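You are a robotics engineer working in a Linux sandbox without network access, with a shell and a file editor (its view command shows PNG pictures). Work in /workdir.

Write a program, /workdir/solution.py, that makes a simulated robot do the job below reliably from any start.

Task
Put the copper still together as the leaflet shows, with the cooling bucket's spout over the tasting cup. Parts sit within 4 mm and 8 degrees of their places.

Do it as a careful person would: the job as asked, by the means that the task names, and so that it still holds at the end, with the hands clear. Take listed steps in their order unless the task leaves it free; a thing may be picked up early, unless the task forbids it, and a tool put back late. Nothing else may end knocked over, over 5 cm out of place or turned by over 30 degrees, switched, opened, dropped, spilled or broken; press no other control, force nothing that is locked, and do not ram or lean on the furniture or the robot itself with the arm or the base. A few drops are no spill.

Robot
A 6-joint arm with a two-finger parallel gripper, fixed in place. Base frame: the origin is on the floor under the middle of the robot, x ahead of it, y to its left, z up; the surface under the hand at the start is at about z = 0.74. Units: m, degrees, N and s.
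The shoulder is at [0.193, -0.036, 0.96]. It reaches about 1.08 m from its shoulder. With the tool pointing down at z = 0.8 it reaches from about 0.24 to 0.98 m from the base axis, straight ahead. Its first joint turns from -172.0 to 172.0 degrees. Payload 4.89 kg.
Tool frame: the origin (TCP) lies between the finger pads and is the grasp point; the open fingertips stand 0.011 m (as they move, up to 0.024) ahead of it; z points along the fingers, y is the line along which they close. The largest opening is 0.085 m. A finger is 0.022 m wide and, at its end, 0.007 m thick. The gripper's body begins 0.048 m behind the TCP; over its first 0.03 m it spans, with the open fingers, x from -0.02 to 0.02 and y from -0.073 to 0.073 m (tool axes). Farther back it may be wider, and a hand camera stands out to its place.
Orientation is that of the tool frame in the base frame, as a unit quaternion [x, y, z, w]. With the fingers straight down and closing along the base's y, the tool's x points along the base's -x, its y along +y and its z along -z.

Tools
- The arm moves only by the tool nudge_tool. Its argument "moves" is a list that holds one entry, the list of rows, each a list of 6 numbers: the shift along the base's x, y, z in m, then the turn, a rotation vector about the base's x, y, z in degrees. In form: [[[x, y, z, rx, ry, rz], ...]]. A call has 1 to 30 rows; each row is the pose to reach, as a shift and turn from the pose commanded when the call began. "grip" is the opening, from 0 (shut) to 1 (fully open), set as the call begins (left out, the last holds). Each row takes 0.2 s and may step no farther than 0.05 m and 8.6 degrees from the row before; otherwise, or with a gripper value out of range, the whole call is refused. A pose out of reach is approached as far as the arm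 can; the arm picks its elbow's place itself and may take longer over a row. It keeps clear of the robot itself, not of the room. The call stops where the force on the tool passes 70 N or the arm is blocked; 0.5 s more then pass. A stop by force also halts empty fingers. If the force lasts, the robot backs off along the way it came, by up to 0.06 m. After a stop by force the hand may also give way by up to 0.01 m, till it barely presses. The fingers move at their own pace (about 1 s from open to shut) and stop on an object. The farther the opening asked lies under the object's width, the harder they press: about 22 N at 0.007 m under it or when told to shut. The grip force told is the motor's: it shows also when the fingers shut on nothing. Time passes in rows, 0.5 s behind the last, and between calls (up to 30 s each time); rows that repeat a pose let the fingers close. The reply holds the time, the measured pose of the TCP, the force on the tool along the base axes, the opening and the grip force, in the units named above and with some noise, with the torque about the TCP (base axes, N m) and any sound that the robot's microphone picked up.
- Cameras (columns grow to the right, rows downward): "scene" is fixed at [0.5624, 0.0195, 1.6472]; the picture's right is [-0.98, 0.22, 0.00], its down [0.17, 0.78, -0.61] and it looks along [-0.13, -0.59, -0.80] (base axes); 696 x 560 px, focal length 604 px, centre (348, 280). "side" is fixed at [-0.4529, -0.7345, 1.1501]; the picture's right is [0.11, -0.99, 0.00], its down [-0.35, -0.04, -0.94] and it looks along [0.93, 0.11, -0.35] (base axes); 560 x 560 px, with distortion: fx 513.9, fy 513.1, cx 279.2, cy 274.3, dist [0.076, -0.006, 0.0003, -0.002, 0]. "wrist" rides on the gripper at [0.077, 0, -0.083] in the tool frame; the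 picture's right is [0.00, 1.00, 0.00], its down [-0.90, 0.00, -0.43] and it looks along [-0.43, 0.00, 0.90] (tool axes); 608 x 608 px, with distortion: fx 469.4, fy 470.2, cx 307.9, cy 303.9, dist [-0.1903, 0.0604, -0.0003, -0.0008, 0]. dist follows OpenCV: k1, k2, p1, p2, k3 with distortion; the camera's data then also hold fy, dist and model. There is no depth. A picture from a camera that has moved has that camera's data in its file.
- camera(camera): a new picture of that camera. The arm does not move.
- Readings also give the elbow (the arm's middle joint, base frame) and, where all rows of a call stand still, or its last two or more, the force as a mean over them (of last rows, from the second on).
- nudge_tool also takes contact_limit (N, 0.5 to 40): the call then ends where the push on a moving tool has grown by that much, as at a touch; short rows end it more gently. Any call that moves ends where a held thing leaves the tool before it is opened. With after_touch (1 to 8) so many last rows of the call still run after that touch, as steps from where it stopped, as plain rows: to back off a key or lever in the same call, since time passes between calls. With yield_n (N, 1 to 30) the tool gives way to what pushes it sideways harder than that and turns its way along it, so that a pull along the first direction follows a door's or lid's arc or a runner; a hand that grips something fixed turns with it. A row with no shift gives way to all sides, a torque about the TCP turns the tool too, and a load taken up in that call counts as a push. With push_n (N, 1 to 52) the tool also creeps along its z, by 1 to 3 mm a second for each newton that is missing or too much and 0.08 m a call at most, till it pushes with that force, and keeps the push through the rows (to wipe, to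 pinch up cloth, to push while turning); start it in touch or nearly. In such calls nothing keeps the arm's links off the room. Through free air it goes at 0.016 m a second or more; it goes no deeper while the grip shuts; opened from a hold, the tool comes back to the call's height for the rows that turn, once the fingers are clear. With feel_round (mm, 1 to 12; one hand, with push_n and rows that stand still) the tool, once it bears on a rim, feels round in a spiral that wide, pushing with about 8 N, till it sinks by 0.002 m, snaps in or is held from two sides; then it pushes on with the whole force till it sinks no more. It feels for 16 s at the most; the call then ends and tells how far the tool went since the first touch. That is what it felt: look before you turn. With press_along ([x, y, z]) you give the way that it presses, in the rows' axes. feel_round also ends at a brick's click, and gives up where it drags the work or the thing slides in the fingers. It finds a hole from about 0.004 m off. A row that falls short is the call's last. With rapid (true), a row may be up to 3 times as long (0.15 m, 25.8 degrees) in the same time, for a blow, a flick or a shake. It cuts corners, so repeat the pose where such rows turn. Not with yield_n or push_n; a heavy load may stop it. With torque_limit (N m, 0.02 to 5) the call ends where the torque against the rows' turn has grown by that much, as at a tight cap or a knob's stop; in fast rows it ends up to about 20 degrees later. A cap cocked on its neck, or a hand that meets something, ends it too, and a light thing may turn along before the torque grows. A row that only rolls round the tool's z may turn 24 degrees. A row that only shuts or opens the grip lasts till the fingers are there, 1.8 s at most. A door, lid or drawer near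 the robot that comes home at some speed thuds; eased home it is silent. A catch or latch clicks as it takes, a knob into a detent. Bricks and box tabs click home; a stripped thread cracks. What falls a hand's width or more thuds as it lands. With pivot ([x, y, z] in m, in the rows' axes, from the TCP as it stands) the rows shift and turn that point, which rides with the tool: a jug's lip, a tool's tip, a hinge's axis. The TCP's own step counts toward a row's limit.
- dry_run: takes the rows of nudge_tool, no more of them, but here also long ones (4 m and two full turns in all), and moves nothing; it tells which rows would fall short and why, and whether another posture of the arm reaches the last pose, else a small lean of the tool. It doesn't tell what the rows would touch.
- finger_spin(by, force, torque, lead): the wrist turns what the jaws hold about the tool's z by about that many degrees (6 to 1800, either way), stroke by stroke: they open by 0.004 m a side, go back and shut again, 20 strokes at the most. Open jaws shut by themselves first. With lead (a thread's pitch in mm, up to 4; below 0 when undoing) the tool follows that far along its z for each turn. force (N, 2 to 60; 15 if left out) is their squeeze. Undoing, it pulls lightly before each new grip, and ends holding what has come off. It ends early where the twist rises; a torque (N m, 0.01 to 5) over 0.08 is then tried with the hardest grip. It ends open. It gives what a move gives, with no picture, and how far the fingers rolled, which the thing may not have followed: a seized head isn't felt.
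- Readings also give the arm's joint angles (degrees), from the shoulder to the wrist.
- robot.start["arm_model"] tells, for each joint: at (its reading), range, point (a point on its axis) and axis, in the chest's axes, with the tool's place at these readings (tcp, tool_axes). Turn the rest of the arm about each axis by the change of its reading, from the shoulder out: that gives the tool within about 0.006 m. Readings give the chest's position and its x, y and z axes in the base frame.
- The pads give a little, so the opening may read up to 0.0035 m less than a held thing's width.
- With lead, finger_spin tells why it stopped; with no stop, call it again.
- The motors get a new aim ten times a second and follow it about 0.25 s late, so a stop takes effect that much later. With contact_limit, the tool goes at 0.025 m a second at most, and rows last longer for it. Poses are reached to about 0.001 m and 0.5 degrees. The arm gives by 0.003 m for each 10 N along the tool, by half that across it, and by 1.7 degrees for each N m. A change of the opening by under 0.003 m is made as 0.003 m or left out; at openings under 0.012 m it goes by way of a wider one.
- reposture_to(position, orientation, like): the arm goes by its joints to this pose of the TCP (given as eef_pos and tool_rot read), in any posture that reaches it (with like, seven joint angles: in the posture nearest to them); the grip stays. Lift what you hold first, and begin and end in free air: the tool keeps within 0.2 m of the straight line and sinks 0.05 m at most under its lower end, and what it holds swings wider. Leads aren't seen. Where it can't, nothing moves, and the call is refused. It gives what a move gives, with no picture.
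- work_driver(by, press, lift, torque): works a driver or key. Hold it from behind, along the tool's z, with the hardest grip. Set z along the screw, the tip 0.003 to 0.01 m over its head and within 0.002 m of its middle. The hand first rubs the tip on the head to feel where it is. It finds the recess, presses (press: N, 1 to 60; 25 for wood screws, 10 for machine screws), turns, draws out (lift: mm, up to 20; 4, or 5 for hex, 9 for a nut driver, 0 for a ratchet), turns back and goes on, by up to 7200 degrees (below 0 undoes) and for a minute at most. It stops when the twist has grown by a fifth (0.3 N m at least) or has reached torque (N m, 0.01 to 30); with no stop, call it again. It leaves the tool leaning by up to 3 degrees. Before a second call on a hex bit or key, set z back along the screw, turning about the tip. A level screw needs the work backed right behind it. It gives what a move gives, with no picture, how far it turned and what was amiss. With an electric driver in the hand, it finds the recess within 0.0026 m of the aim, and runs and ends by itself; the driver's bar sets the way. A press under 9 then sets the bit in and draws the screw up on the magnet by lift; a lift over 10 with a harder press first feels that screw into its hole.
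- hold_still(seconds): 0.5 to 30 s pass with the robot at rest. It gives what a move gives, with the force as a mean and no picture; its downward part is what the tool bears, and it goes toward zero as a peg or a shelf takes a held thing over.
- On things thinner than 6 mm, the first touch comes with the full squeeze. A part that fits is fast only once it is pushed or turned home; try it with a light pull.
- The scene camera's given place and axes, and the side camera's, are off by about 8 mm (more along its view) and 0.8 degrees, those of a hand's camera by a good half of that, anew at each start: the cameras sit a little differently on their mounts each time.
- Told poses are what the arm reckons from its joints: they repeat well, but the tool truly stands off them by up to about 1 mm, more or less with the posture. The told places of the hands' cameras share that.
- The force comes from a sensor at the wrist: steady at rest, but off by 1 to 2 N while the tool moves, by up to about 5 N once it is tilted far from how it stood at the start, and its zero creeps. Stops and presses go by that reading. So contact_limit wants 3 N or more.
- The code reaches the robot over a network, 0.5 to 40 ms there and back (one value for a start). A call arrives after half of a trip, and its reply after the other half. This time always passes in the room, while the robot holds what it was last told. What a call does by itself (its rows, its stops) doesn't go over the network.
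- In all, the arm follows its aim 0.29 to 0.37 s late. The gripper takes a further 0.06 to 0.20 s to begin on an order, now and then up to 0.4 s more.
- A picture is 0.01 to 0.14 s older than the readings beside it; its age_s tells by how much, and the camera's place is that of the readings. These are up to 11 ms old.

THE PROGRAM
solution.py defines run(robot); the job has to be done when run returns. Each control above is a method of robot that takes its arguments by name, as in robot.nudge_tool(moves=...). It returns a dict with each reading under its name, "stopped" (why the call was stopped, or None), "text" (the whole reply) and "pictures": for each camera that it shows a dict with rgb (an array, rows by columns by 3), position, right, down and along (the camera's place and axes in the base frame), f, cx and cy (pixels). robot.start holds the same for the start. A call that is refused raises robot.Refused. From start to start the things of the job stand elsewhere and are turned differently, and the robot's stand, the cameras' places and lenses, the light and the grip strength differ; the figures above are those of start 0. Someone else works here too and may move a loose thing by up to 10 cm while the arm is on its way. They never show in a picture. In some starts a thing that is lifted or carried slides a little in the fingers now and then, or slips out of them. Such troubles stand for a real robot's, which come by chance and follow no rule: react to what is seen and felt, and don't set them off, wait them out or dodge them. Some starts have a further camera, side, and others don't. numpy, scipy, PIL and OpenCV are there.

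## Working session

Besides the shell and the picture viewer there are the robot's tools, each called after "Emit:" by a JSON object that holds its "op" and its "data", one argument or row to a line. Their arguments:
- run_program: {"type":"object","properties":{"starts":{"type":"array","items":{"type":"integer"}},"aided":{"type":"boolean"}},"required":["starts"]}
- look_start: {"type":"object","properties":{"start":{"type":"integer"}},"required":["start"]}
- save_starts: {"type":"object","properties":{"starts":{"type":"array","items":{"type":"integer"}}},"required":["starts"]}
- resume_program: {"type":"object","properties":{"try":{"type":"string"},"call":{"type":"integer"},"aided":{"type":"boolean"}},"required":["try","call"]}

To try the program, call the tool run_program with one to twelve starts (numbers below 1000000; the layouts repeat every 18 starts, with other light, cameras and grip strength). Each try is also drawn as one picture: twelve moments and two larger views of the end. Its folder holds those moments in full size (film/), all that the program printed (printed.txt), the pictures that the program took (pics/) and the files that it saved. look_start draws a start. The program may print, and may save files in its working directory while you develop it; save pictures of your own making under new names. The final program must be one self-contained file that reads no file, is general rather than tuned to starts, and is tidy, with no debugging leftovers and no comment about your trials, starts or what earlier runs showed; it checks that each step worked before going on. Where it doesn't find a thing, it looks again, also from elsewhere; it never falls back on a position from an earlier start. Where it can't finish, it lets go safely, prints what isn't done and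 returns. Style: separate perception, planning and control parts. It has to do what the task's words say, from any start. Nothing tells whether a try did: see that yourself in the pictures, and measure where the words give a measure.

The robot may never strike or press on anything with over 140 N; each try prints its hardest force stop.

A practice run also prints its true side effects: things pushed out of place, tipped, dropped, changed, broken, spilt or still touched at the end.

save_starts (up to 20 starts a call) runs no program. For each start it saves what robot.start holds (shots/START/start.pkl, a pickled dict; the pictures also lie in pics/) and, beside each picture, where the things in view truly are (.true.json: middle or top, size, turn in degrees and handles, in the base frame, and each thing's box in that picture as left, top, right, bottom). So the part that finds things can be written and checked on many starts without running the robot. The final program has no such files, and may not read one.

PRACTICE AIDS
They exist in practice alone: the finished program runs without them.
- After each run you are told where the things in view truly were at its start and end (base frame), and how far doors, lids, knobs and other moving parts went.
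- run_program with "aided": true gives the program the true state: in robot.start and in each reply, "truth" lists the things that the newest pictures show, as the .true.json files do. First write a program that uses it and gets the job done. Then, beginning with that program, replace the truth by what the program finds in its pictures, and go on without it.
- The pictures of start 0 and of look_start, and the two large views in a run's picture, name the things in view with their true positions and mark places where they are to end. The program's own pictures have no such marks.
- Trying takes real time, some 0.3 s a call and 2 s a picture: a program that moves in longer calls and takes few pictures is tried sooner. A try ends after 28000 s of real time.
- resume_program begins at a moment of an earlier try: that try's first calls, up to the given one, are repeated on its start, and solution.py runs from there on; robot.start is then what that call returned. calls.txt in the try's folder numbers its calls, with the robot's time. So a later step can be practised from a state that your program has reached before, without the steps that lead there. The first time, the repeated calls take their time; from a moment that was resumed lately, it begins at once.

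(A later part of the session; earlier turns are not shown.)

```bash
cd /workdir && cat src/e_world.py src/h_arm.py
```

```text
def steadiness(shape, down, angle):
    """How much a shape's centre rises, at the least, as it is tipped from resting on one side."""
    points = shape.cloud - shape.skin[:, :3].mean(axis=0)
    first, second = perpendiculars(down)
    tipped = unit([down + np.tan(np.radians(angle)) * (x * first + y * second)
                   for x, y, _ in map(direction, range(0, 360, 15))])
    return (points @ tipped.T).max(axis=0).min() - (points @ down).max()


@lru_cache(maxsize=None)
def rests(part):
    """The ways in which a part can rest on the table, upright first, as poses about its middle."""
    shape = part.shape
    faces = ConvexHull(shape.cloud - shape.skin[:, :3].mean(axis=0)).equations
    found = [-UP]
    for down in faces[np.argsort(-faces[:, 3]), :3]:
        alike = np.array([pose(yaw=angle)[:3, :3] @ down for angle in range(0, 360, part.period or 10)])
        if (np.max(alike @ np.array(found).T) < np.cos(np.radians(25))
                and steadiness(shape, down, 8) > -0.1 * MM):
            found.append(down)
    poses = []
    for down in found:
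        turn = pose(roll=180) if down[2] > 0.999 else twisted(
            np.eye(4), np.r_[0, 0, 0, turn_between(down, -UP)], np.zeros(3))
        middle = apply(turn, pivot_of(part))
        poses.append(shifted(turn, (-middle[0], -middle[1], -apply(turn, shape.cloud)[:, 2].min())))
    return poses


def pivot_of(part):
    """The point of a part about which it is turned in a search: on its axis, if it has one."""
    return part.shape.middle * (UP if part.shape.reach < 0.095 and part is not PIPE else 1)


def hosts(part):
    return (DOME, COIL) if part is PIPE else (part.host,)


def square(centre, half):
    return np.asarray(centre)[:2] + half * np.array([(-1, -1), (1, -1), (1, 1), (-1, 1)])


class World:
    """Where the things are, as far as the pictures have shown it."""

    SURE, LIKELY, HIGHEST_PERCH = 0.42, 0.3, 0.13

    def __init__(self):
        self.poses, self.seated, self.table = {}, set(), TableMap()

    def bodies(self, *without):
        return [(part.shape, place) for part, place in self.poses.items() if part not in without]

    def around(self, place, *without):
        """The bodies that are near enough to a place to hide it or be seen behind it."""
        return [(shape, other) for shape, other in self.bodies(*without)
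                if np.linalg.norm(apply(other, shape.middle) - place[:3, 3]) < shape.reach + 0.3]

    def move(self, part, place):
        """Set a thing's pose. The base takes along the parts that are seated on it."""
        for other in self.seated if part is BASE else ():
            self.poses[other] = place @ inverse(self.poses[BASE]) @ self.poses[other]
        self.poses[part] = place

    def forget(self, part):
        """Strike a thing off as no longer where it was. Returns that pose, if there is one."""
        self.seated.discard(part)
        return self.poses.pop(part, None)

    def same_place(self, part, place):
        """Whether a thing's middle is where it would be at another pose."""
        middles = [apply(other, pivot_of(part)) for other in (place, self.poses[part])]
        return np.linalg.norm(middles[0] - middles[1]) < 5 * MM

    def next_part(self):
        return next((part for part in STEPS if part not in self.seated), None)

    def topmost(self, part):
        """The seated part that has to come off before a part can be got at, or else that part."""
        return next((self.topmost(other) for other in COVERS.get(part, ()) if other in self.seated),
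                    part)

    def ideal(self, part):
        """The pose that a part has in a still without play."""
        if part is BASE:
            return self.poses[BASE]
        return self.ideal(part.host) @ pose(np.array(part.seat) * MM)

    def seat(self, part):
        """The pose for a part: in its host, and as near to the ideal as the play allows."""
        ideal, seat, points = self.ideal(part), np.array(part.seat) * MM, []
        for host in hosts(part):
            due = apply(self.ideal(host), seat)[:2]
            point = apply(self.poses[host], seat)[:2] if host in self.seated else due
            offset = due - point
            points.append(point + unit(offset) * min(0.6 * np.linalg.norm(offset), 0.8 * MM))
        if part is PIPE:
            span = points[1] - points[0]
            start = (points[0] + points[1] - PIPE_SPAN * MM * unit(span)) / 2
            return pose((*start, ideal[2, 3]), heading(span))
        return pose((*points[0], ideal[2, 3]), yaw_of(ideal))

    def in_seat(self, part, place):
        seat = self.seat(part)
        turn = wrap(yaw_of(place) - yaw_of(seat), part.period) if part.period > 90 else 0.0
        return (np.linalg.norm(place[:3, 3] - seat[:3, 3]) < 3 * MM
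                and abs(turn) < 5 and tilt_of(place) < 4)

    def rate(self, part, place, views):
        return likeness(part.shape, place, views, self.around(place, part))

    def refine(self, part, place, views, freedom=None, spreads=(4, 2.5, 1.5, 1.0, 0.7)):
        """Fit a part to the views; by default it may slide and turn as it does on a table."""
        if freedom is None:
            freedom = SLIDE_AND_TURN if part.period or tilt_of(place) > 10 else SLIDE
        return fit(part.shape, place, views, freedom, self.around(place, part), spreads)

    def follow(self, part, views, limit=np.inf):
        """Whether a thing is about where it was. If so, its pose is updated, by a limit at most."""
        before = self.poses[part]
        place = self.refine(part, before, views)
        found = (self.rate(part, place, views) or 0.0) > self.LIKELY
        if found:
            self.move(part, blend(before, place, min(1.0, limit / (apart(before, place) + 1e-9))))
        return found

    def spin(self, part, views):
        """Set a part's turn about its own axis to the one that the views bear out best."""
        place, others = self.poses[part], self.around(self.poses[part], part)
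        self.poses[part] = max((place @ pose(yaw=angle) for angle in range(0, part.period, 3)),
                               key=lambda turned: turn_support(part.shape, turned, views, others))

    def shows(self, part, views):
        """Whether one of the views would show enough of a thing that is where it is thought to be."""
        place = self.poses[part]
        points = apply(place, spread_sample(part.shape.skin, 40)[:, :3])
        others, enough = self.around(place, part), 0.3 if part is BASE else 0.7
        return any(view.sees(points, others).mean() > enough for view in views)

    def misses(self, part, views):
        """Whether the views show that a thing is not where it was thought to be."""
        if part not in self.poses or not self.shows(part, views):
            return False
        score = self.rate(part, self.poses[part], views)
        return score is not None and score < 0.15 and not self.follow(part, views)

    def sits(self, part, views):
        """Whether the views show a part level in its seat. If so, its pose is set there."""
        seat = self.seat(part)
        turn = wrap(yaw_of(self.poses[part]) - yaw_of(seat), part.period) if part.period else 0.0
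        level = self.refine(part, seat @ pose(yaw=turn), views)
        free = self.refine(part, level, views, ANY_WAY, (6, 4, 2.5, 1.5, 1.0, 0.7))
        score, rival = (self.rate(part, place, views) or 0.0 for place in (level, free))
        found = score > max(self.SURE, 0.85 * rival) and self.in_seat(part, level)
        if found and part is BUCKET:
            found = turn_support(part.shape, level, views, self.around(level, part)) > 0.45
        if found:
            self.poses[part] = level
        return found

    def attempt(self, part, start, views, freedom=None, spreads=(4, 2, 1)):
        """A fit of a part from a starting pose, with its score."""
        place = self.refine(part, start, views, freedom, spreads=spreads)
        sunk = apply(place, part.shape.cloud)[:, 2].min() < TABLE - 3 * MM
        return 0.0 if sunk else self.rate(part, place, views) or 0.0, place

    def examine(self, part, views):
        """Fit a part in whatever way it leans or is turned over. Returns whether it is there."""
        shape, place, pivot = part.shape, self.poses[part], pivot_of(part)
        clues = [Evidence(view, self.around(place, part)) for view in views]
        starts = [place, place @ pose(pivot, roll=180) @ pose(-pivot)]
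        if part in (BUCKET, COIL, TRIVET):
            spin = np.array([0, 0, 0, 0, 0, np.radians(part.period / 2)])
            starts = [align(shape, start, clues, spin, pivot, start[:3, :3]) for start in starts]
        resting, settled = best_of(self.attempt(part, start, views, spreads=(4, 2.5, 1.5, 1.0, 0.7))
                                   for start in (place, starts[0]))
        starts += [align(shape, start, clues, np.array([0.012, 0.012, 0.02, 0.5, 0.5, 0.5]), pivot)
                   for start in (place, *starts)]
        score, free = best_of(self.attempt(part, start, views, ANY_WAY, (6, 4, 2.5, 1.5, 1.0, 0.7))
                              for start in starts)
        self.poses[part] = settled if resting > 0.95 * score else free
        return max(score, resting) > self.SURE

    def pick_out(self, part, votes, clues, fallen=False):
        """The best of the poses that the votes suggest for a part, with its score."""
        shape, pivot, large = part.shape, pivot_of(part), part.shape.reach > 0.12
        ways = rests(part) if fallen else rests(part)[:1]
        if part is PIPE:
            ways = [shifted(ways[0], 12 * MM * UP), *ways[1:]]
        guesses = []
        for rest in ways:
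            on_end = abs(rest[2, 2]) > 0.99
            spins = on_end and part in (BUCKET, COIL)
            period = 1 if spins else part.period or 1 if on_end else 360
            peaks = votes.peaks(shape, rest, range(0, period, 6 if large else 12), 4)
            guesses += [(score, place, np.radians(part.period / 2) if spins else 0.15)
                        for score, place in peaks]
        options = [(0.0, None)]
        for _, place, turn in sorted(guesses, key=lambda guess: -guess[0])[:10 if fallen else 4]:
            views = [clue.view for clue in clues if clue.view.inside(
                clue.view.project(apply(place, shape.middle)), -600 * shape.reach)]
            level = align(shape, place, clues, np.array([0.012, 0.012, 0, 0, 0, turn]), pivot)
            options.append(self.attempt(part, level, views,
                                        spreads=(8, 5, 3, 2, 1) if large else (4, 2, 1)))
            if not large and 0.05 < options[-1][0] < 0.7 > best_of(options)[0]:
                lean = 0.5 * fallen
                raised = align(shape, level, clues, np.array([0.01, 0.01, 0.025, lean, lean, lean]),
                               pivot)
                score, raised = self.attempt(part, raised, views, ANY_WAY)
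                options.append((score - 0.1, raised))
            if best_of(options)[0] > 0.72 and not large and not fallen:
                break
        return best_of(options)

    def search(self, parts, views, near=None, fallen=False, least=SURE):
        """Look for parts on the table, or near a point only. Returns those not found.

        A part that has fallen near that point is also sought on top of other things.
        """
        area, height = self.table.outline, 0.0
        if near is not None:
            _, area = cv2.intersectConvexConvex(area, square(near, 0.25).astype(np.float32))
            height = self.HIGHEST_PERCH * fallen
        if area is None or len(area) < 3:
            return list(parts)
        clues = [Evidence(view, self.bodies()) for view in views]
        votes = Votes(clues, cv2.convexHull(area)[:, 0], max(p.shape.reach for p in parts) + 0.02,
                      height)
        for part in parts:
            score, place = self.pick_out(part, votes, clues, fallen)
            if score > least:
                self.poses[part] = place
        return [part for part in parts if part not in self.poses]


# ======================================================================================
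# Control
# ======================================================================================

class Mishap(Exception):
    """A step didn't go as planned and has to be begun again."""


class Stuck(Exception):
    """The job can't go on."""


class Arm:
    """The robot's motions and readings."""

    STRIDE = 0.034

    def __init__(self, robot):
        self.robot, self.camera, self.kinematics = robot, Camera(), Kinematics(robot.start)
        self.read(robot.start)

    def read(self, reply):
        self.tool = pose(reply["eef_pos"])
        self.tool[:3, :3] = Rotation.from_quat(reply["tool_rot"]).as_matrix()
        self.gap, self.squeeze = reply["finger_gap"], reply["finger_force"]

    def view(self, reply):
        """The hand camera's picture in a reply. Its pose tells the tool's more finely."""
        view = View(reply["pictures"]["wrist"], self.camera, self.tool, self.gap)
        self.tool = view.tool
        return view

    def look(self):
        return self.view(self.robot.camera(camera="wrist"))

    def run(self, tools, **options):
        """Go through tool poses. Returns why the robot stopped, if it did."""
        for batch in np.array_split(np.array(tools), 1 + (len(tools) - 1) // 30):
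            rows = [[*(tool[:3, 3] - self.tool[:3, 3]),
                     *np.degrees(rotation_between(self.tool, tool))] for tool in batch]
            try:
                reply = self.robot.nudge_tool(moves=[np.round(rows, 5).tolist()], **options)
            except self.robot.Refused as refusal:
                raise Mishap(f"a move was refused: {refusal}") from refusal
            self.read(reply)
            if reply["stopped"]:
                return reply["stopped"]
        return None

    def glide(self, way, effort, stride=STRIDE):
        """Follow a way, a function from 0..1 to tool poses, starting and stopping gently."""
        pieces = 1 + int(effort / stride / 17)
        steps = np.linspace(0, 1, 3 + int(1.5 * effort / stride / pieces))[1:]
        shares = [*(steps ** 2 * (3 - 2 * steps)), 1.0]
        for piece in range(pieces):
            tools = [way((piece + share) / pieces) for share in shares]
            stopped = self.run(tools)
            if stopped:
                raise Mishap(stopped)
            if apart(self.tool, tools[-1]) > 0.015:
                self.kinematics.barred.append(self.kinematics.posture(way(1.0)))
                raise Mishap("the arm fell short")

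    def travel(self, route):
        for begin, end in zip(route, route[1:]):
            effort = self.kinematics.effort(begin, end)
            if effort > 0.5 * MM:
                self.glide(lambda share: self.kinematics.tool(begin + share * (end - begin)), effort)

    def line(self, goal, stride=0.02):
        start = self.tool
        self.glide(lambda share: blend(start, goal, share), apart(start, goal), stride)

    def feel(self, goal, stride, limit):
        """Go slowly in a straight line, stopping at a touch. Returns whether it stopped."""
        shares = np.linspace(0, 1, 2 + int(apart(self.tool, goal) / stride))[1:]
        tools = [blend(self.tool, goal, share) for share in shares]
        return self.run([*tools, goal], contact_limit=limit) is not None

    def grip(self, gap):
        self.run([self.tool] * 3, grip=float(np.clip(gap / OPEN, 0, 1)))
```

```bash
cd /workdir && cat src/i_job.py
```

```text
class Job:
    """The assembly, step by step."""

    MOVES_PER_STEP = 30
    AIMS = (0.0, -1.3 * MM, 1.3 * MM, 0.0)
    SURVEYS = (((0.36, 0.58, 0.80), 0), ((0.3, 0.47, 0.69), 15))

    def __init__(self, robot):
        self.arm, self.world, self.load, self.trusted = Arm(robot), World(), None, set()
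        self.planner = Planner(self.arm.kinematics, self.world)
        self.world.table.add(self.arm.view(robot.start))

    # ---- Getting about ----

    def route(self, goal):
        route = self.planner.space().route(self.arm.tool, goal, self.arm.gap,
                                           self.load and self.load.points())
        if route is None:
            raise Mishap("there is no free way")
        return route

    def travel(self, goal):
        self.arm.travel(self.route(goal))

    def back_off(self, distance=0.1):
        """Draw the empty hand back along its fingers, as far as it has room."""
        arm, space = self.arm, self.planner.space()
        least, goal = min(space.room(arm.tool, arm.gap), TIGHT) - 2 * MM, None
        for step in np.linspace(0.01, distance, 10):
            tool = backed(arm.tool, step)
            if space.room(tool, arm.gap) < least or np.isinf(arm.kinematics.strain(tool)):
                break
            goal = tool
        if goal is not None:
            arm.line(goal)

    # ---- Looking ----

    def look(self):
        """A picture. Empty fingers open for it; of a load it tells how that sits in them."""
        arm, load = self.arm, self.load
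        if load is None:
            if arm.gap < OPEN - 5 * MM and self.planner.space().room(arm.tool, OPEN) > 0.01:
                arm.grip(OPEN)
            return arm.look()
        self.check_grip()
        view = arm.look()
        score, place = find_in_hand(load.part.shape, load.place(view.tool), view,
                                    self.world.around(view.tool))
        if score > 0.2:
            load.hold = inverse(place) @ view.tool
        view.hand.append((load.part.shape, load.place(view.tool)))
        return view

    def visit(self, tool):
        """The pictures from a tool pose: one, or none if the arm doesn't get there."""
        try:
            self.travel(tool)
        except Mishap:
            if self.load is not None:
                self.check_grip()
            return []
        return [self.look()]

    def survey(self, rings, pitch):
        """Pictures from above of the whole table, whose outline grows with them."""
        kinematics, table, space = self.arm.kinematics, self.world.table, self.planner.space()
        stations = [tool for tool in survey_stations(kinematics, rings, pitch)
                    if space.room(tool, OPEN) > 0.025]
        views = []
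        while True:
            here = kinematics.posture(self.arm.tool)
            efforts = {index: kinematics.effort(here, kinematics.posture(tool))
                       for index, tool in enumerate(stations) if not views
                       or depth_inside(table.outline, apply(tool, (-0.08, 0, 0.3))) > -0.08}
            if not efforts:
                return views
            for view in self.visit(stations.pop(min(efforts, key=efforts.get))):
                views.append(view)
                table.add(view)

    def look_round(self, part, place, distance, count, known=()):
        """Pictures of a part's place from other sides than those of the known views."""
        targets = apply(place, spread_sample(part.shape.skin, 60)[:, :3])
        tools = self.planner.space().viewpoints(
            self.arm.camera.mount, targets, distance, count, self.world.bodies(part),
            [view.eye for view in known], self.arm.gap if self.load else OPEN,
            self.load and self.load.points())
        return [view for tool in tools for view in self.visit(tool)]

    def look_closely(self, part, count, known=()):
        return self.look_round(part, self.world.poses[part],
                               min(0.19 + 1.3 * part.shape.reach, 0.36), count, known)

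    def take_stock(self):
        """Find all the things on the table, and the error in the hand camera's told pose."""
        world, camera, views = self.world, self.arm.camera, []
        for rings, pitch in self.SURVEYS:
            views += self.survey(rings, pitch)
            if not world.search([BASE], views, least=0.25):
                break
        else:
            raise Stuck("the base is not to be seen")
        world.poses[BASE], = calibrate(camera, world.bodies(), views, (12, 8, 5, 3, 2, 1.5, 1))
        missing = world.search([LEAFLET, STAND], views, least=0.3)
        missing += world.search(LARGEST_FIRST, views)
        near = self.look_round(BASE, world.poses[BASE], 0.33, 5)
        if not world.follow(BASE, near):
            self.relocate(BASE)
            views, near = [], self.look_round(BASE, world.poses[BASE], 0.33, 5)
        world.poses[BASE], = calibrate(camera, [(BASE.shape, world.poses[BASE])], views + near,
                                       (3, 2, 1.5, 1, 1))
        for part in missing:
            self.find(part)
        self.review(near)

    def sweeps(self, part, last):
        """Sets of pictures in which to look for a part: under its last place, then everywhere."""
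        if last is not None:
            last, views = shifted(last, (TABLE - last[2, 3]) * UP), []
            for _ in range(2):
                views += self.look_round(part, last, 0.42, 3, views)
                yield views, apply(last, part.shape.middle)
        for rings, pitch in self.SURVEYS:
            yield self.survey(rings, pitch), None

    def find(self, part, last=None):
        """Look for a thing, however it lies. Returns the pictures it was found in, or none."""
        world = self.world
        for views, near in self.sweeps(part, last):
            if not world.search([part], views, near, fallen=part in STEPS, least=0.2):
                close = self.look_closely(part, 3)
                if world.examine(part, close) if part in STEPS else world.follow(part, close):
                    return views
                world.forget(part)
        return []

    def relocate(self, part):
        """Look for a thing that isn't where it was. What isn't a part stays, if it isn't found."""
        world = self.world
        before = world.forget(part)
        self.find(part, before)
        if part not in STEPS:
            found, world.poses[part] = world.poses.get(part, before), before
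            world.move(part, found)

    def confirm(self, part):
        """Look at a part from several sides, and note whether it is in its seat."""
        world, views = self.world, [self.look()]
        for count in (1, 2):
            views += self.look_closely(part, count, views)
            world.follow(BASE, views)
            if world.sits(part, views):
                world.seated.add(part)
                return
        world.seated.discard(part)
        if not world.examine(part, views):
            self.relocate(part)
        elif world.in_seat(part, world.poses[part]):
            world.seated.add(part)

    def review(self, views):
        """Check the things that the views show. Returns whether one had to be looked for.

        One that turns up where it was is trusted till the next part is taken.
        """
        world, doubted = self.world, False
        for part in (BASE, STAND, LEAFLET, *STEPS):
            wanted = self.load is None or part is BASE or part in world.seated
            if wanted and part not in self.trusted and world.misses(part, views):
                before, doubted = world.poses[part], True
                (self.confirm if part in world.seated else self.relocate)(part)
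                if part in world.poses and world.same_place(part, before):
                    self.trusted.add(part)
        return doubted

    def check_still(self):
        """Look at the still from all round, and strike off what no longer sits."""
        world = self.world
        views = self.look_round(BOILER, shifted(world.poses[BASE], 0.08 * UP), 0.36, 4)
        self.review(views)
        world.follow(BASE, views)
        for part in STEPS:
            if part in world.seated and world.shows(part, views) and not world.sits(part, views):
                self.confirm(part)

    # ---- Taking a part ----

    def watch(self, part, hold, view):
        """Check that a part which the hand nears, and the things around it, are where they were."""
        world, planned = self.world, self.world.poses[part] @ hold
        if not world.follow(part, [view]):
            self.back_off()
            self.relocate(part)
            raise Mishap(f"the {part.name} wasn't there")
        if apart(world.poses[part] @ hold, planned) > 0.02 or self.review([view]):
            raise Mishap("something has been moved")

    def reach_for(self, part, hold, width):
        """Bring the open fingers round a part, looking at it on the way."""
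        world, arm = self.world, self.arm
        self.travel(backed(world.poses[part] @ hold, APPROACH[-1]))
        self.watch(part, hold, self.look())
        arm.grip(width + PLAY)
        arm.line(backed(world.poses[part] @ hold, APPROACH[2]))
        view = arm.look()
        self.watch(part, hold, view)
        tool = world.poses[part] @ hold
        if part is COIL:
            world.spin(part, [view])
        arm.line(backed(tool, APPROACH[2] - 5 * MM))
        if arm.feel(tool, 3 * MM, 4) and apart(arm.tool, tool) > 2.5 * MM:
            self.back_off()
            self.relocate(part)
            raise Mishap(f"the fingers met something at the {part.name}")

    def take(self, part, hold, width):
        """Grip a part and lift it free."""
        arm = self.arm
        self.reach_for(part, hold, width)
        arm.grip(width - 15 * MM)
        start, place = arm.tool, self.world.forget(part)
        self.load, self.trusted = Load(part, inverse(place) @ start, width, tilt_of(place)), set()
        self.check_grip()
        lift = self.planner.space().way_out(start, arm.gap, self.load.points(),
                                            rise_from(part, place))
        if arm.feel(shifted(start, lift), 4 * MM, 15):
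            self.check_grip()
            arm.feel(start, 2 * MM, 25)
            self.release()
            self.relocate(part)
            raise Mishap(f"the {part.name} was caught on something")
        self.look()

    def holding(self):
        load, arm = self.load, self.arm
        return arm.squeeze > 6 and max(load.width - 11 * MM, MM) < arm.gap < load.width + 7 * MM

    def check_grip(self):
        if not self.holding():
            raise Mishap(f"the {self.load.part.name} is not in the fingers")

    # ---- Leaving a part ----

    def aim(self):
        """Look at the load and its seat. Returns the tool pose that seats it with the least turn.

        A picture tells least about lengths along its view, so further tries vary the aim that way.
        """
        world, load, view = self.world, self.load, self.look()
        for thing in dict.fromkeys((BASE, *hosts(load.part))):
            world.follow(thing, [view], limit=0.6 * MM)
        seat, period = world.seat(load.part), load.part.period
        seat = shifted(seat, self.AIMS[load.tries - 1] * unit((seat[:3, 3] - view.eye) * (1, 1, 0)))
        turn = yaw_of(load.place(view.tool)) - yaw_of(seat)
        return seat @ pose(yaw=period * round(turn / period) if period else turn) @ load.hold

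    def lower(self, tool):
        """Go down gently to about a tool pose, till the load rests."""
        if not self.arm.feel(shifted(tool, 2.5 * MM * UP), 1.5 * MM, 4):
            self.arm.feel(shifted(tool, -5 * MM * UP), 0.6 * MM, 3)

    def seat(self):
        """Put the load into its seat. Returns False, still holding it, if its hold doesn't suit."""
        arm, load, part = self.arm, self.load, self.load.part
        goal = self.planner.choose_seat(load, arm.tool)
        if goal is None:
            return False
        load.tries += 1
        above = shifted(goal, hover_over(part) * UP)
        arm.travel(self.route(above @ load.hold)[:-1])
        if self.review([self.look()]):
            raise Mishap("something has been moved")
        self.travel(above @ load.hold)
        for height in (8 * MM, 4 * MM):
            tool = self.aim()
            if self.planner.space().room(tool, arm.gap) < 0:
                raise Mishap(f"the {part.name} has turned in the fingers")
            arm.line(shifted(tool, (part.depth * MM + height) * UP))
        self.lower(tool)
        height = load.place(self.look().tool)[2, 3] - goal[2, 3]
        if height > np.clip(part.depth / 2, 3.5, 6) * MM:
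            arm.line(shifted(arm.tool, (hover_over(part) - height) * UP))
            raise Mishap(f"the {part.name} caught on the rim of its seat")
        self.release()
        self.confirm(part)
        return True

    def set_down(self):
        """Leave the load at a free place on the table, as near to upright as its hold allows."""
        arm, load = self.arm, self.load
        goal = self.planner.choose_rest(load, arm.tool)
        if goal is None:
            raise Stuck(f"there is no way to set the {load.part.name} down")
        self.travel(shifted(goal @ load.hold, HOVER * UP))
        self.look()
        if self.planner.space().room(goal @ load.hold, arm.gap) < 0:
            raise Mishap(f"the {load.part.name} has turned in the fingers")
        arm.line(shifted(goal @ load.hold, 8 * MM * UP))
        self.lower(goal @ load.hold)
        self.release()
        if not self.world.examine(load.part, self.look_closely(load.part, 2)):
            self.relocate(load.part)

    def release(self):
        self.check_grip()
        arm, load = self.arm, self.load
        self.world.poses[load.part], self.load = load.place(arm.tool), None
        arm.grip(load.width + PLAY)
        self.back_off()

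    # ---- The whole job ----

    def recover(self):
        """Learn where a part that has left the fingers has gone, and whether it hit the still."""
        arm, world, load = self.arm, self.world, self.load
        self.load, last, seat = None, load.place(arm.tool), world.seat(load.part)
        arm.grip(load.width + PLAY)
        self.back_off(0.06)
        if load.tries and np.linalg.norm(last[:2, 3] - seat[:2, 3]) < 0.02:
            world.poses[load.part] = seat
            self.confirm(load.part)
        else:
            self.review(self.find(load.part, last))
        near = np.linalg.norm(last[:2, 3] - world.poses[BASE][:2, 3]) < 0.25
        if near and world.seated and load.part in world.poses:
            self.check_still()

    def fetch(self, part):
        """Take the part whose turn it is, or first one that is in its way."""
        world = self.world
        if part not in world.poses:
            world.poses[part] = world.seat(part)
            self.confirm(part)
            if part not in world.poses:
                raise Stuck(f"the {part.name} is not to be seen")
            return
        choice = self.planner.choose_hold(part)
        if choice is None:
            raise Stuck(f"there is no way to take the {part.name}")
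        self.take(*choice)

    def advance(self, part):
        """Make the next move toward seating a part."""
        load = self.load
        if load is None:
            self.fetch(part)
        elif not self.holding():
            self.recover()
        elif load.part is not part or load.tries == len(self.AIMS) or not self.seat():
            self.set_down()
        elif self.world.next_part() is None:
            self.check_still()

    def assemble(self):
        self.take_stock()
        moves = dict.fromkeys(STEPS, 0)
        while part := self.world.next_part():
            moves[part] += 1
            if moves[part] > self.MOVES_PER_STEP:
                raise Stuck(f"the {part.name} didn't go into its seat")
            try:
                self.advance(part)
            except Mishap as mishap:
                print(f"Step {STEPS.index(part) + 1}: {mishap}.")

    def unload(self):
        """Leave a part that is still in the hand at a free place."""
        if self.load is not None and self.holding():
            self.set_down()

    def stand_clear(self):
        """Draw the hand away. What it still holds is first lowered till it rests."""
        arm, kinematics = self.arm, self.arm.kinematics
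        if self.load is not None and self.holding():
            lowest = apply(arm.tool, self.load.points())[:, 2].min()
            arm.feel(shifted(arm.tool, (TABLE - lowest - 5 * MM) * UP), 2 * MM, 4)
            self.release()
        self.load, here, space = None, kinematics.posture(arm.tool), self.planner.space()
        stations = [tool for tool in survey_stations(kinematics, (0.36,), 0)
                    if space.distance(tool[None, :3, 3], 0.15) >= 0.15]
        self.travel(min(stations, key=lambda tool: kinematics.effort(here, kinematics.posture(tool))))


def run(robot):
    job = Job(robot)
    for stage in (job.assemble, job.unload, job.stand_clear):
        try:
            stage()
        except Exception as reason:  # Whatever ends a stage, the later ones leave things safe.
            print(f"Stopped: {reason}.")
    left = [part.name for part in STEPS if part not in job.world.seated]
    print(f"Not in place: {', '.join(left)}." if left else "The still is assembled.")
```

```bash
cd /workdir && cat src/g_plan.py
```

```text
OPEN = 0.085
PLAY = 0.012
APPROACH = (0.0, 0.02, 0.045, 0.08, 0.13)
TIGHT = 3.5 * MM
HOVER = 0.025


def box_distances(boxes, points, far):
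    """For each box, how far the nearest point is from it; negative if one lies inside."""
    middles, halves = (boxes[:, :3] + boxes[:, 3:]) / 2, (boxes[:, 3:] - boxes[:, :3]) / 2
    for axis in (2, 0, 1):
        points = points[(points[:, axis] > boxes[:, axis].min() - far)
                        & (points[:, axis] < boxes[:, 3 + axis].max() + far)]
    x, y, z = (np.abs(points[:, k] - middles[:, k, None]) - halves[:, k, None] for k in range(3))
    outside = np.sqrt(np.maximum(x, 0) ** 2 + np.maximum(y, 0) ** 2 + np.maximum(z, 0) ** 2)
    return np.min(outside + np.minimum(np.maximum(np.maximum(x, y), z), 0), axis=1, initial=far)


def hand_at(gap):
    return hand_boxes(round(min(gap, OPEN) / MM)) * MM


def headroom(boxes, upward):
    """How high the hand's boxes are over the table, given the row of its pose that tells heights.

    The pads, for which a touch of the table is harmless, count as higher than they are.
    """
    middles, halves = (boxes[:, :3] + boxes[:, 3:]) / 2, (boxes[:, 3:] - boxes[:, :3]) / 2
    heights = upward[..., 3:] + upward[..., :3] @ middles.T - np.abs(upward[..., :3]) @ halves.T
    heights[..., :2] += 2.8 * MM
    return heights.min(axis=-1) - TABLE


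def slant(upward):
    """A cost for a tool that doesn't point straight down, given the same row."""
    return 10 * (1 + upward[..., 2])


def attitude_cost(upward, width, margin=TIGHT):
    """The cost of a pinching tool's slant; infinite where the hand would meet the table."""
    height = np.minimum(*(headroom(hand_at(gap), upward) for gap in (width, width + PLAY)))
    return np.where(height > margin, slant(upward), np.inf)


@lru_cache(maxsize=None)
def grasps(handle):
    """The tool poses in a part's frame that pinch a handle, with their costs."""
    line = np.linspace(handle.start, handle.end, 21) * MM
    length, tip = np.linalg.norm(line[-1] - line[0]), fingertip(handle.width * MM)
    middles = np.array([(side * MM, 0, tip - depth * MM) for side in (0, -4, 4, -7, 7)
                        for depth in (-2, 0, 1, 2, 3, 4, 7, 10, 14, 19)])
    holds, costs = [], []
    for closing in map(unit, handle.closings):
        first = unit(np.cross(closing, np.cross(line[0] - line[-1], closing)) * 1e-3
                     + closing[2] * closing - UP)
        for angle in np.radians(range(0, 360, 10)):
            forward = np.cos(angle) * first + np.sin(angle) * np.cross(closing, first)
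            hold = np.eye(4)
            hold[:3, :3] = np.c_[np.cross(closing, forward), closing, forward]
            x, _, z = np.moveaxis((line - line[10]) @ hold[:3, :3] + middles[:, None], -1, 0)
            on_pad = (np.abs(x) < 10 * MM) & (z < tip - MM) & (z > tip - 36 * MM)
            for middle, across, along, on in zip(middles, x, z, on_pad):
                touch = length * on.mean()
                if touch >= 4 * MM:
                    holds.append(shifted(hold, line[10] - hold[:3, :3] @ middle))
                    costs.append(5 * np.exp(-touch / (5 * MM)) + 0.03 * abs(middle[0]) / MM
                                 + 2.5 * np.exp((along[on].mean() - tip) / (4 * MM))
                                 + 2.5 * np.exp((np.abs(across[on]).min() - 11 * MM) / (3 * MM)))
    return np.array(holds), np.array(costs) + handle.cost


def bulk_holds(part, place):
    """Holds that pinch a part round its middle from any side, the plainest first, with widths."""
    points = apply(place, part.shape.cloud)
    middle = apply(place, part.shape.skin[:, :3].mean(axis=0))
    for depth, side, pitch, yaw in product((7, 3), (0, 5, -5, 9, -9), (0, 15, -15, 30, -30),
                                           range(0, 360, 15)):
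        tips = tool_pose(middle, yaw, pitch) @ pose((side * MM, 0, depth * MM))
        x, y, z = apply(inverse(tips), points).T
        between = y[(np.abs(x) < 11 * MM) & (z < 0)]
        if len(between) and (width := np.ptp(between)) + PLAY < OPEN:
            shift = pose((0, between.min() + width / 2, -fingertip(width)))
            yield inverse(place) @ tips @ shift, width


def fits_hand(part, hold, width):
    """Whether the hand keeps clear of the part as it comes, open, and as it pinches it."""
    points = apply(inverse(hold), part.shape.cloud)
    return all(box_distances(hand_at(gap), points + back * UP, 2 * MM).min() > margin
               for gap, back, margin in ((width + 2.5 * MM, 0, 0), (width + PLAY, 0, 1.5 * MM),
                                         (width + PLAY, 0.015, MM), (width + PLAY, 0.035, MM)))


def copies(period):
    return np.array([pose(yaw=angle) for angle in range(0, 360, period or 15)])


@dataclass
class Goals:
    """Poses for a part: each of some attitudes at each of some sites, which keep heights."""

    attitudes: np.ndarray
    rise: float
    sites: np.ndarray = field(default_factory=lambda: np.eye(4)[None])

    @property
    def tilt(self):
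        return tilt_of(self.attitudes[0])

    def floor(self, holds, width):
        """For each hold, a cost that no tool pose for these goals is under."""
        return np.min([attitude_cost(row @ holds, width) for row in self.attitudes[:, 2]], axis=0)

    def poses(self, hold, width, margin=TIGHT):
        """The goals that come into question for a hold."""
        costs = attitude_cost(self.attitudes[:, 2] @ hold, width, margin)
        return (self.sites[:, None] @ self.attitudes[costs < costs.min() + 1]).reshape(-1, 4, 4)


def put_down_goals(part, tilt, sites):
    """Ways to leave a part on the table, first those that bring it nearest to standing upright.

    The tilt is the one that it has lain at.
    """
    def rank(rest):
        shaky = steadiness(part.shape, -rest[2, :3], 15) < -0.25 * MM
        return shaky, max(tilt_of(rest) - tilt, 0) + tilt_of(rest)

    for rest in sorted(rests(part), key=rank):
        turns = np.eye(4)[None] if tilt_of(rest) < 5 else copies(part.period)
        yield Goals(shifted(rest, TABLE * UP) @ turns, HOVER, sites)


def hover_over(part):
    """How high over its seat a part is brought before it is lowered into it."""
    return part.depth * MM + 0.03


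def rise_from(part, place):
    """How far a part has to be lifted to come free."""
    lowest = apply(place, part.shape.cloud)[:, 2].min()
    return 0.04 if lowest < TABLE + 0.015 else max(0.04, part.depth * MM + 0.02)


class Space:
    """The room that the arm has among some bodies."""

    FAR = 0.03

    def __init__(self, kinematics, bodies):
        self.kinematics = kinematics
        self.clouds = [(apply(place, shape.middle), shape.reach, apply(place, shape.cloud))
                       for shape, place in bodies]
        self.tree = cKDTree(np.vstack([np.zeros((1, 3)), *(cloud for *_, cloud in self.clouds)]))

    def room(self, tool, gap, load=None):
        """The least clearance of the arm, the hand and its load, which is points in the tool frame.

        The pads, whose place is known best, count as farther off than they are.
        """
        boxes, centre = hand_at(gap), apply(tool, (0.02, 0, -0.06))
        near = [cloud for middle, reach, cloud in self.clouds
                if np.linalg.norm(middle - centre) < reach + 0.16]
        hand = box_distances(boxes, apply(inverse(tool), np.vstack([np.zeros((1, 3)), *near])),
                             self.FAR)
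        hand[:2] *= 2
        links = self.kinematics.links(self.kinematics.posture(tool))
        room = min(hand.min(), headroom(boxes, tool[2]), self.distance(links, 0.06 + self.FAR) - 0.06)
        return room if load is None else min(room, self.distance(apply(tool, load), self.FAR))

    def distance(self, points, far):
        return min(self.tree.query(points, distance_upper_bound=far)[0].min(), far,
                   points[:, 2].min() - TABLE)

    def best_tool(self, tools, width, rise, bound=np.inf, extra=0.0, margin=TIGHT):
        """Of tool poses at which to take or leave a part, the best one's cost and index.

        The hand needs room to come or go along its fingers, open, and to rise with the part.
        """
        stations = np.repeat(tools[None], len(APPROACH) + 4, axis=0)
        stations[:len(APPROACH), :, :3, 3] -= np.multiply.outer(APPROACH, tools[:, :3, 2])
        stations[len(APPROACH):, :, 2, 3] += np.linspace(0, rise, 4)[:, None]
        gaps = [width + PLAY] * len(APPROACH) + [width] * 4
        cheap = extra + slant(tools[:, 2]) + self.kinematics.strain(stations).max(axis=0)
        best = (bound, None)
        for index in np.argsort(cheap):
            if cheap[index] >= best[0] - 0.05:
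                break
            cost = cheap[index]
            for tool, gap in zip(stations[:, index], gaps):
                room = self.room(tool, gap)
                cost = max(cost, cheap[index] + 4 * np.exp(-room / (5 * MM))
                           if room > margin else np.inf)
                if cost >= best[0]:
                    break
            else:
                best = (cost, index)
        return best

    def plan_move(self, part, place, goals, rise=0.04, bound=26.0):
        """The best way to take a part for one of the goals: the hold and its width, or None."""
        start, options = Goals(place @ copies(part.period), rise), []
        for handle in part.handles:
            (holds, costs), width = grasps(handle), handle.width * MM
            leave = goals.floor(holds, width)
            floor = costs + start.floor(holds, width) + leave
            options += [(floor[i], costs[i], leave[i], holds[i], width)
                        for i in np.flatnonzero(floor < bound)]
        plan, patience = None, 25
        for floor, cost, least, hold, width in sorted(options, key=lambda option: option[0]):
            if floor >= bound or not patience:
                break
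            takes, leaves = start.poses(hold, width) @ hold, goals.poses(hold, width) @ hold
            strains = [self.kinematics.strain(tools).min() for tools in (takes, leaves)]
            if floor + sum(strains) >= bound or not fits_hand(part, hold, width):
                continue
            patience -= plan is not None
            take, index = self.best_tool(takes, width, start.rise, bound - cost - least)
            if index is None:
                continue
            leave, goal = self.best_tool(leaves, width, goals.rise, bound - cost - take)
            if goal is not None:
                bound, plan = cost + take + leave, (inverse(place) @ takes[index], width)
        return plan

    def plan_rescue(self, part, place):
        """A hold, with its width, that gets a part out of a tight spot. None if there is none."""
        for hold, width in bulk_holds(part, place):
            tools = (place @ hold)[None]
            if self.best_tool(tools, width, 0.01)[1] is not None and fits_hand(part, hold, width):
                return hold, width
        return None

    def free_sites(self, outline, near, count=3):
        """Free places on the table, in easy reach and not far from a point, at all headings."""
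        steps = np.arange(-1.0, 1.0, 0.03)
        spots = np.dstack(np.meshgrid(steps, steps)).reshape(-1, 2)
        edge = depth_inside(outline, spots)
        spots, edge = spots[edge > 0.08], edge[edge > 0.08]
        free, _ = cKDTree(self.tree.data[::5, :2]).query(spots)
        radius = np.linalg.norm(spots - self.kinematics.centre[:2], axis=1)
        costs = (np.linalg.norm(spots - near[:2], axis=1) + 8 * np.maximum(0.14 - free, 0)
                 + 4 * np.maximum(0.15 - edge, 0) + 3 * np.maximum(np.abs(radius - 0.62) - 0.08, 0))
        sites = []
        for _ in range(count if len(spots) else 0):
            spot = spots[costs.argmin()]
            sites += [pose((*spot, 0), yaw) for yaw in range(0, 360, 15)]
            costs[np.linalg.norm(spots - spot, axis=1) < 0.1] += 0.3
        return np.array(sites)

    def way_out(self, tool, gap, load, rise):
        """The shift that frees the hand: straight up, unless it or its load lies under something."""
        def room(shift):
            way = [*np.linspace(0.25 * shift, shift, 6), *np.linspace(shift, shift + 0.12 * UP, 7)]
            return min(self.room(shifted(tool, step), gap, load) for step in way)

        if room(rise * UP) > min(self.room(tool, gap, load) - MM, 2 * MM):
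            return rise * UP
        shifts = [length * direction(angle) + lift * UP for length in (0.03, 0.06)
                  for lift in (0.012, rise) for angle in range(0, 360, 30)]
        return max([rise * UP, *(shift for shift in shifts if np.isfinite(
            self.kinematics.strain(shifted(tool, shift))))], key=room)

    def arch(self, start, goal, gap, load):
        """Postures that lead up from one tool pose, over all that is in the way, down to another."""
        arm = self.kinematics
        first, last = arm.posture(start), arm.posture(goal)
        ends = [self.room(tool, gap, load) for tool in (start, goal)]
        far = np.linalg.norm(start[:2, 3] - goal[:2, 3]) > 0.08

        def clear(begin, end, margin, floor=TABLE - 1):
            for posture in np.linspace(begin, end, 2 + int(arm.effort(begin, end) / 0.015)):
                tool = arm.tool(posture)
                lowest = min(headroom(hand_at(gap), tool[2]) + TABLE,
                             np.inf if load is None else apply(tool, load)[:, 2].min())
                if lowest < floor or self.room(tool, gap, load) < margin:
                    return False
            return True

        for level in np.arange(min(start[2, 3], goal[2, 3]), 1.3, 0.02):
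            up, over = arm.raised(first, level), arm.raised(last, level)
            if (clear(up, over, 0.02, TABLE + 0.12 * far)
                    and clear(first, up, min(ends[0] - MM, 2 * MM))
                    and clear(over, last, min(ends[1] - MM, 2 * MM))):
                return [first, up, over, last]
        return None

    def route(self, start, goal, gap, load=None):
        """An arch from one tool pose to another, with steps aside at its ends if it needs them."""
        if direct := self.arch(start, goal, gap, load):
            return direct
        ends = [shifted(tool, self.way_out(tool, gap, load, 0.02)) for tool in (start, goal)]
        middle = self.arch(*ends, gap, load)
        return middle and [self.kinematics.posture(start), *middle, self.kinematics.posture(goal)]

    def viewpoints(self, mount, targets, distance, count, hiders, eyes, gap, load):
        """Tool poses from which the camera sees some points, from sides as different as may be."""
        middle, options = targets.mean(axis=0), []
        for yaw in range(0, 360, 30):
            for pitch in (-10, 5, 20, 35):
                tool = tool_pose((0, 0, 0), yaw, pitch)
                camera = tool @ mount
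                eye = middle - distance * unit(camera[:3, 2] - 0.15 * camera[:3, 1])
                tool[:3, 3] = eye - camera[:3, 3]
                strain = self.kinematics.strain(tool)
                if np.isfinite(strain) and self.room(tool, gap, load) > 0.025:
                    depth, _ = cast(hiders, eye, unit(targets - eye))
                    hidden = np.mean(depth < np.linalg.norm(targets - eye, axis=1))
                    options.append((80 * hidden + 10 * (strain + slant(tool[2])), eye, tool))
        eyes, chosen = list(eyes), []
        while options and len(chosen) < count:
            _, eye, tool = options.pop(np.argmin([
                cost - min([50, *(angle_between(eye - middle, other - middle) for other in eyes)])
                for cost, eye, _ in options]))
            eyes.append(eye)
            chosen.append(tool)
        return sorted(chosen, key=lambda tool: self.kinematics.posture(tool)[5])


def survey_stations(kinematics, rings, pitch):
    """Tool poses high over the table, in rings around the robot."""
    for radius in rings:
        for angle in np.arange(-150, 150, np.degrees(0.26 / (radius + 0.1))):
            tool = tool_pose((kinematics.centre + radius * direction(angle)) * (1, 1, 0)
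                             + (TABLE + 0.37) * UP, angle, pitch)
            if np.isfinite(kinematics.strain(tool)):
                yield tool


@dataclass
class Load:
    """A part in the hand.

    It has the tool's pose in its frame, the pinched width, the tilt that it lay at and a count of
    the tries to seat it.
    """

    part: Part
    hold: np.ndarray
    width: float
    tilt: float
    tries: int = 0

    def place(self, tool):
        return tool @ inverse(self.hold)

    def points(self):
        return apply(inverse(self.hold), self.part.shape.cloud[::7])


class Planner:
    """Chooses what to take, how to hold it and where to leave it."""

    def __init__(self, kinematics, world):
        self.kinematics, self.world = kinematics, world

    def space(self, *without):
        return Space(self.kinematics, self.world.bodies(*without))

    def seat_goals(self, part):
        return Goals(self.world.seat(part) @ copies(part.period), hover_over(part))

    def table_goals(self, part, place, tilt):
        sites = self.space(part).free_sites(self.world.table.outline, place[:3, 3])
        return put_down_goals(part, tilt, sites)

    def plan(self, part, place, onward=False):
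        """How to take a part for its seat or else for the table: the hold and its width, or None.

        To go onward, it must at least end nearer to upright.
        """
        space, tilt = self.space(part), tilt_of(place)
        seat = [self.seat_goals(part)] if part is self.world.next_part() else []
        for goals in (*seat, *self.table_goals(part, place, tilt)):
            if onward and goals.tilt > max(tilt - 10, 5):
                break
            if plan := space.plan_move(part, place, goals, rise_from(part, place)):
                return plan
        return None

    def choose_hold(self, part):
        """What to take for a step, with the hold and its width: the part or one in its way."""
        world = self.world
        first = world.topmost(part)
        middles = {other: apply(place, other.shape.middle) for other, place in world.poses.items()
                   if other in STEPS and other is not PIPE and other not in world.seated}
        spot = apply(world.poses[first], first.shape.middle)
        gaps = {other: np.linalg.norm(middle - spot) - other.shape.reach
                for other, middle in middles.items() if other is not first}
        for other in (first, *(other for other in sorted(gaps, key=gaps.get) if gaps[other] < 0.1)):
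            place = world.poses[other]
            if plan := self.plan(other, place) or self.space(other).plan_rescue(other, place):
                return other, *plan
        return None

    def suited(self, load, tool, goals):
        """The goals that suit a load as it is held, the best first, each at another heading.

        The hold is never quite the planned one, so less room will do than in the plan.
        """
        space, poses = self.space(), goals.poses(load.hold, load.width, TIGHT / 3)
        tools = poses @ load.hold
        costs = 0.1 * np.array([np.linalg.norm(rotation_between(tool, other)) for other in tools])
        while True:
            _, index = space.best_tool(tools, load.width, goals.rise, extra=costs, margin=TIGHT / 3)
            if index is None:
                return
            yield poses[index]
            costs[np.sum(poses[:, :3, :3] * poses[index, :3, :3], axis=(1, 2)) > 2.6] = np.inf

    def choose_seat(self, load, tool):
        """The pose in its seat that suits a load as it is held, or None."""
        return next(self.suited(load, tool, self.seat_goals(load.part)), None)

    def choose_rest(self, load, tool):
        """A free place on the table for a load, at best one from which it can be taken onward."""
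        for goals in self.table_goals(load.part, load.place(tool), load.tilt):
            if options := list(islice(self.suited(load, tool, goals), 8)):
                return next((goal for goal in options if self.plan(load.part, goal, onward=True)),
                            options[0])
        return None
```

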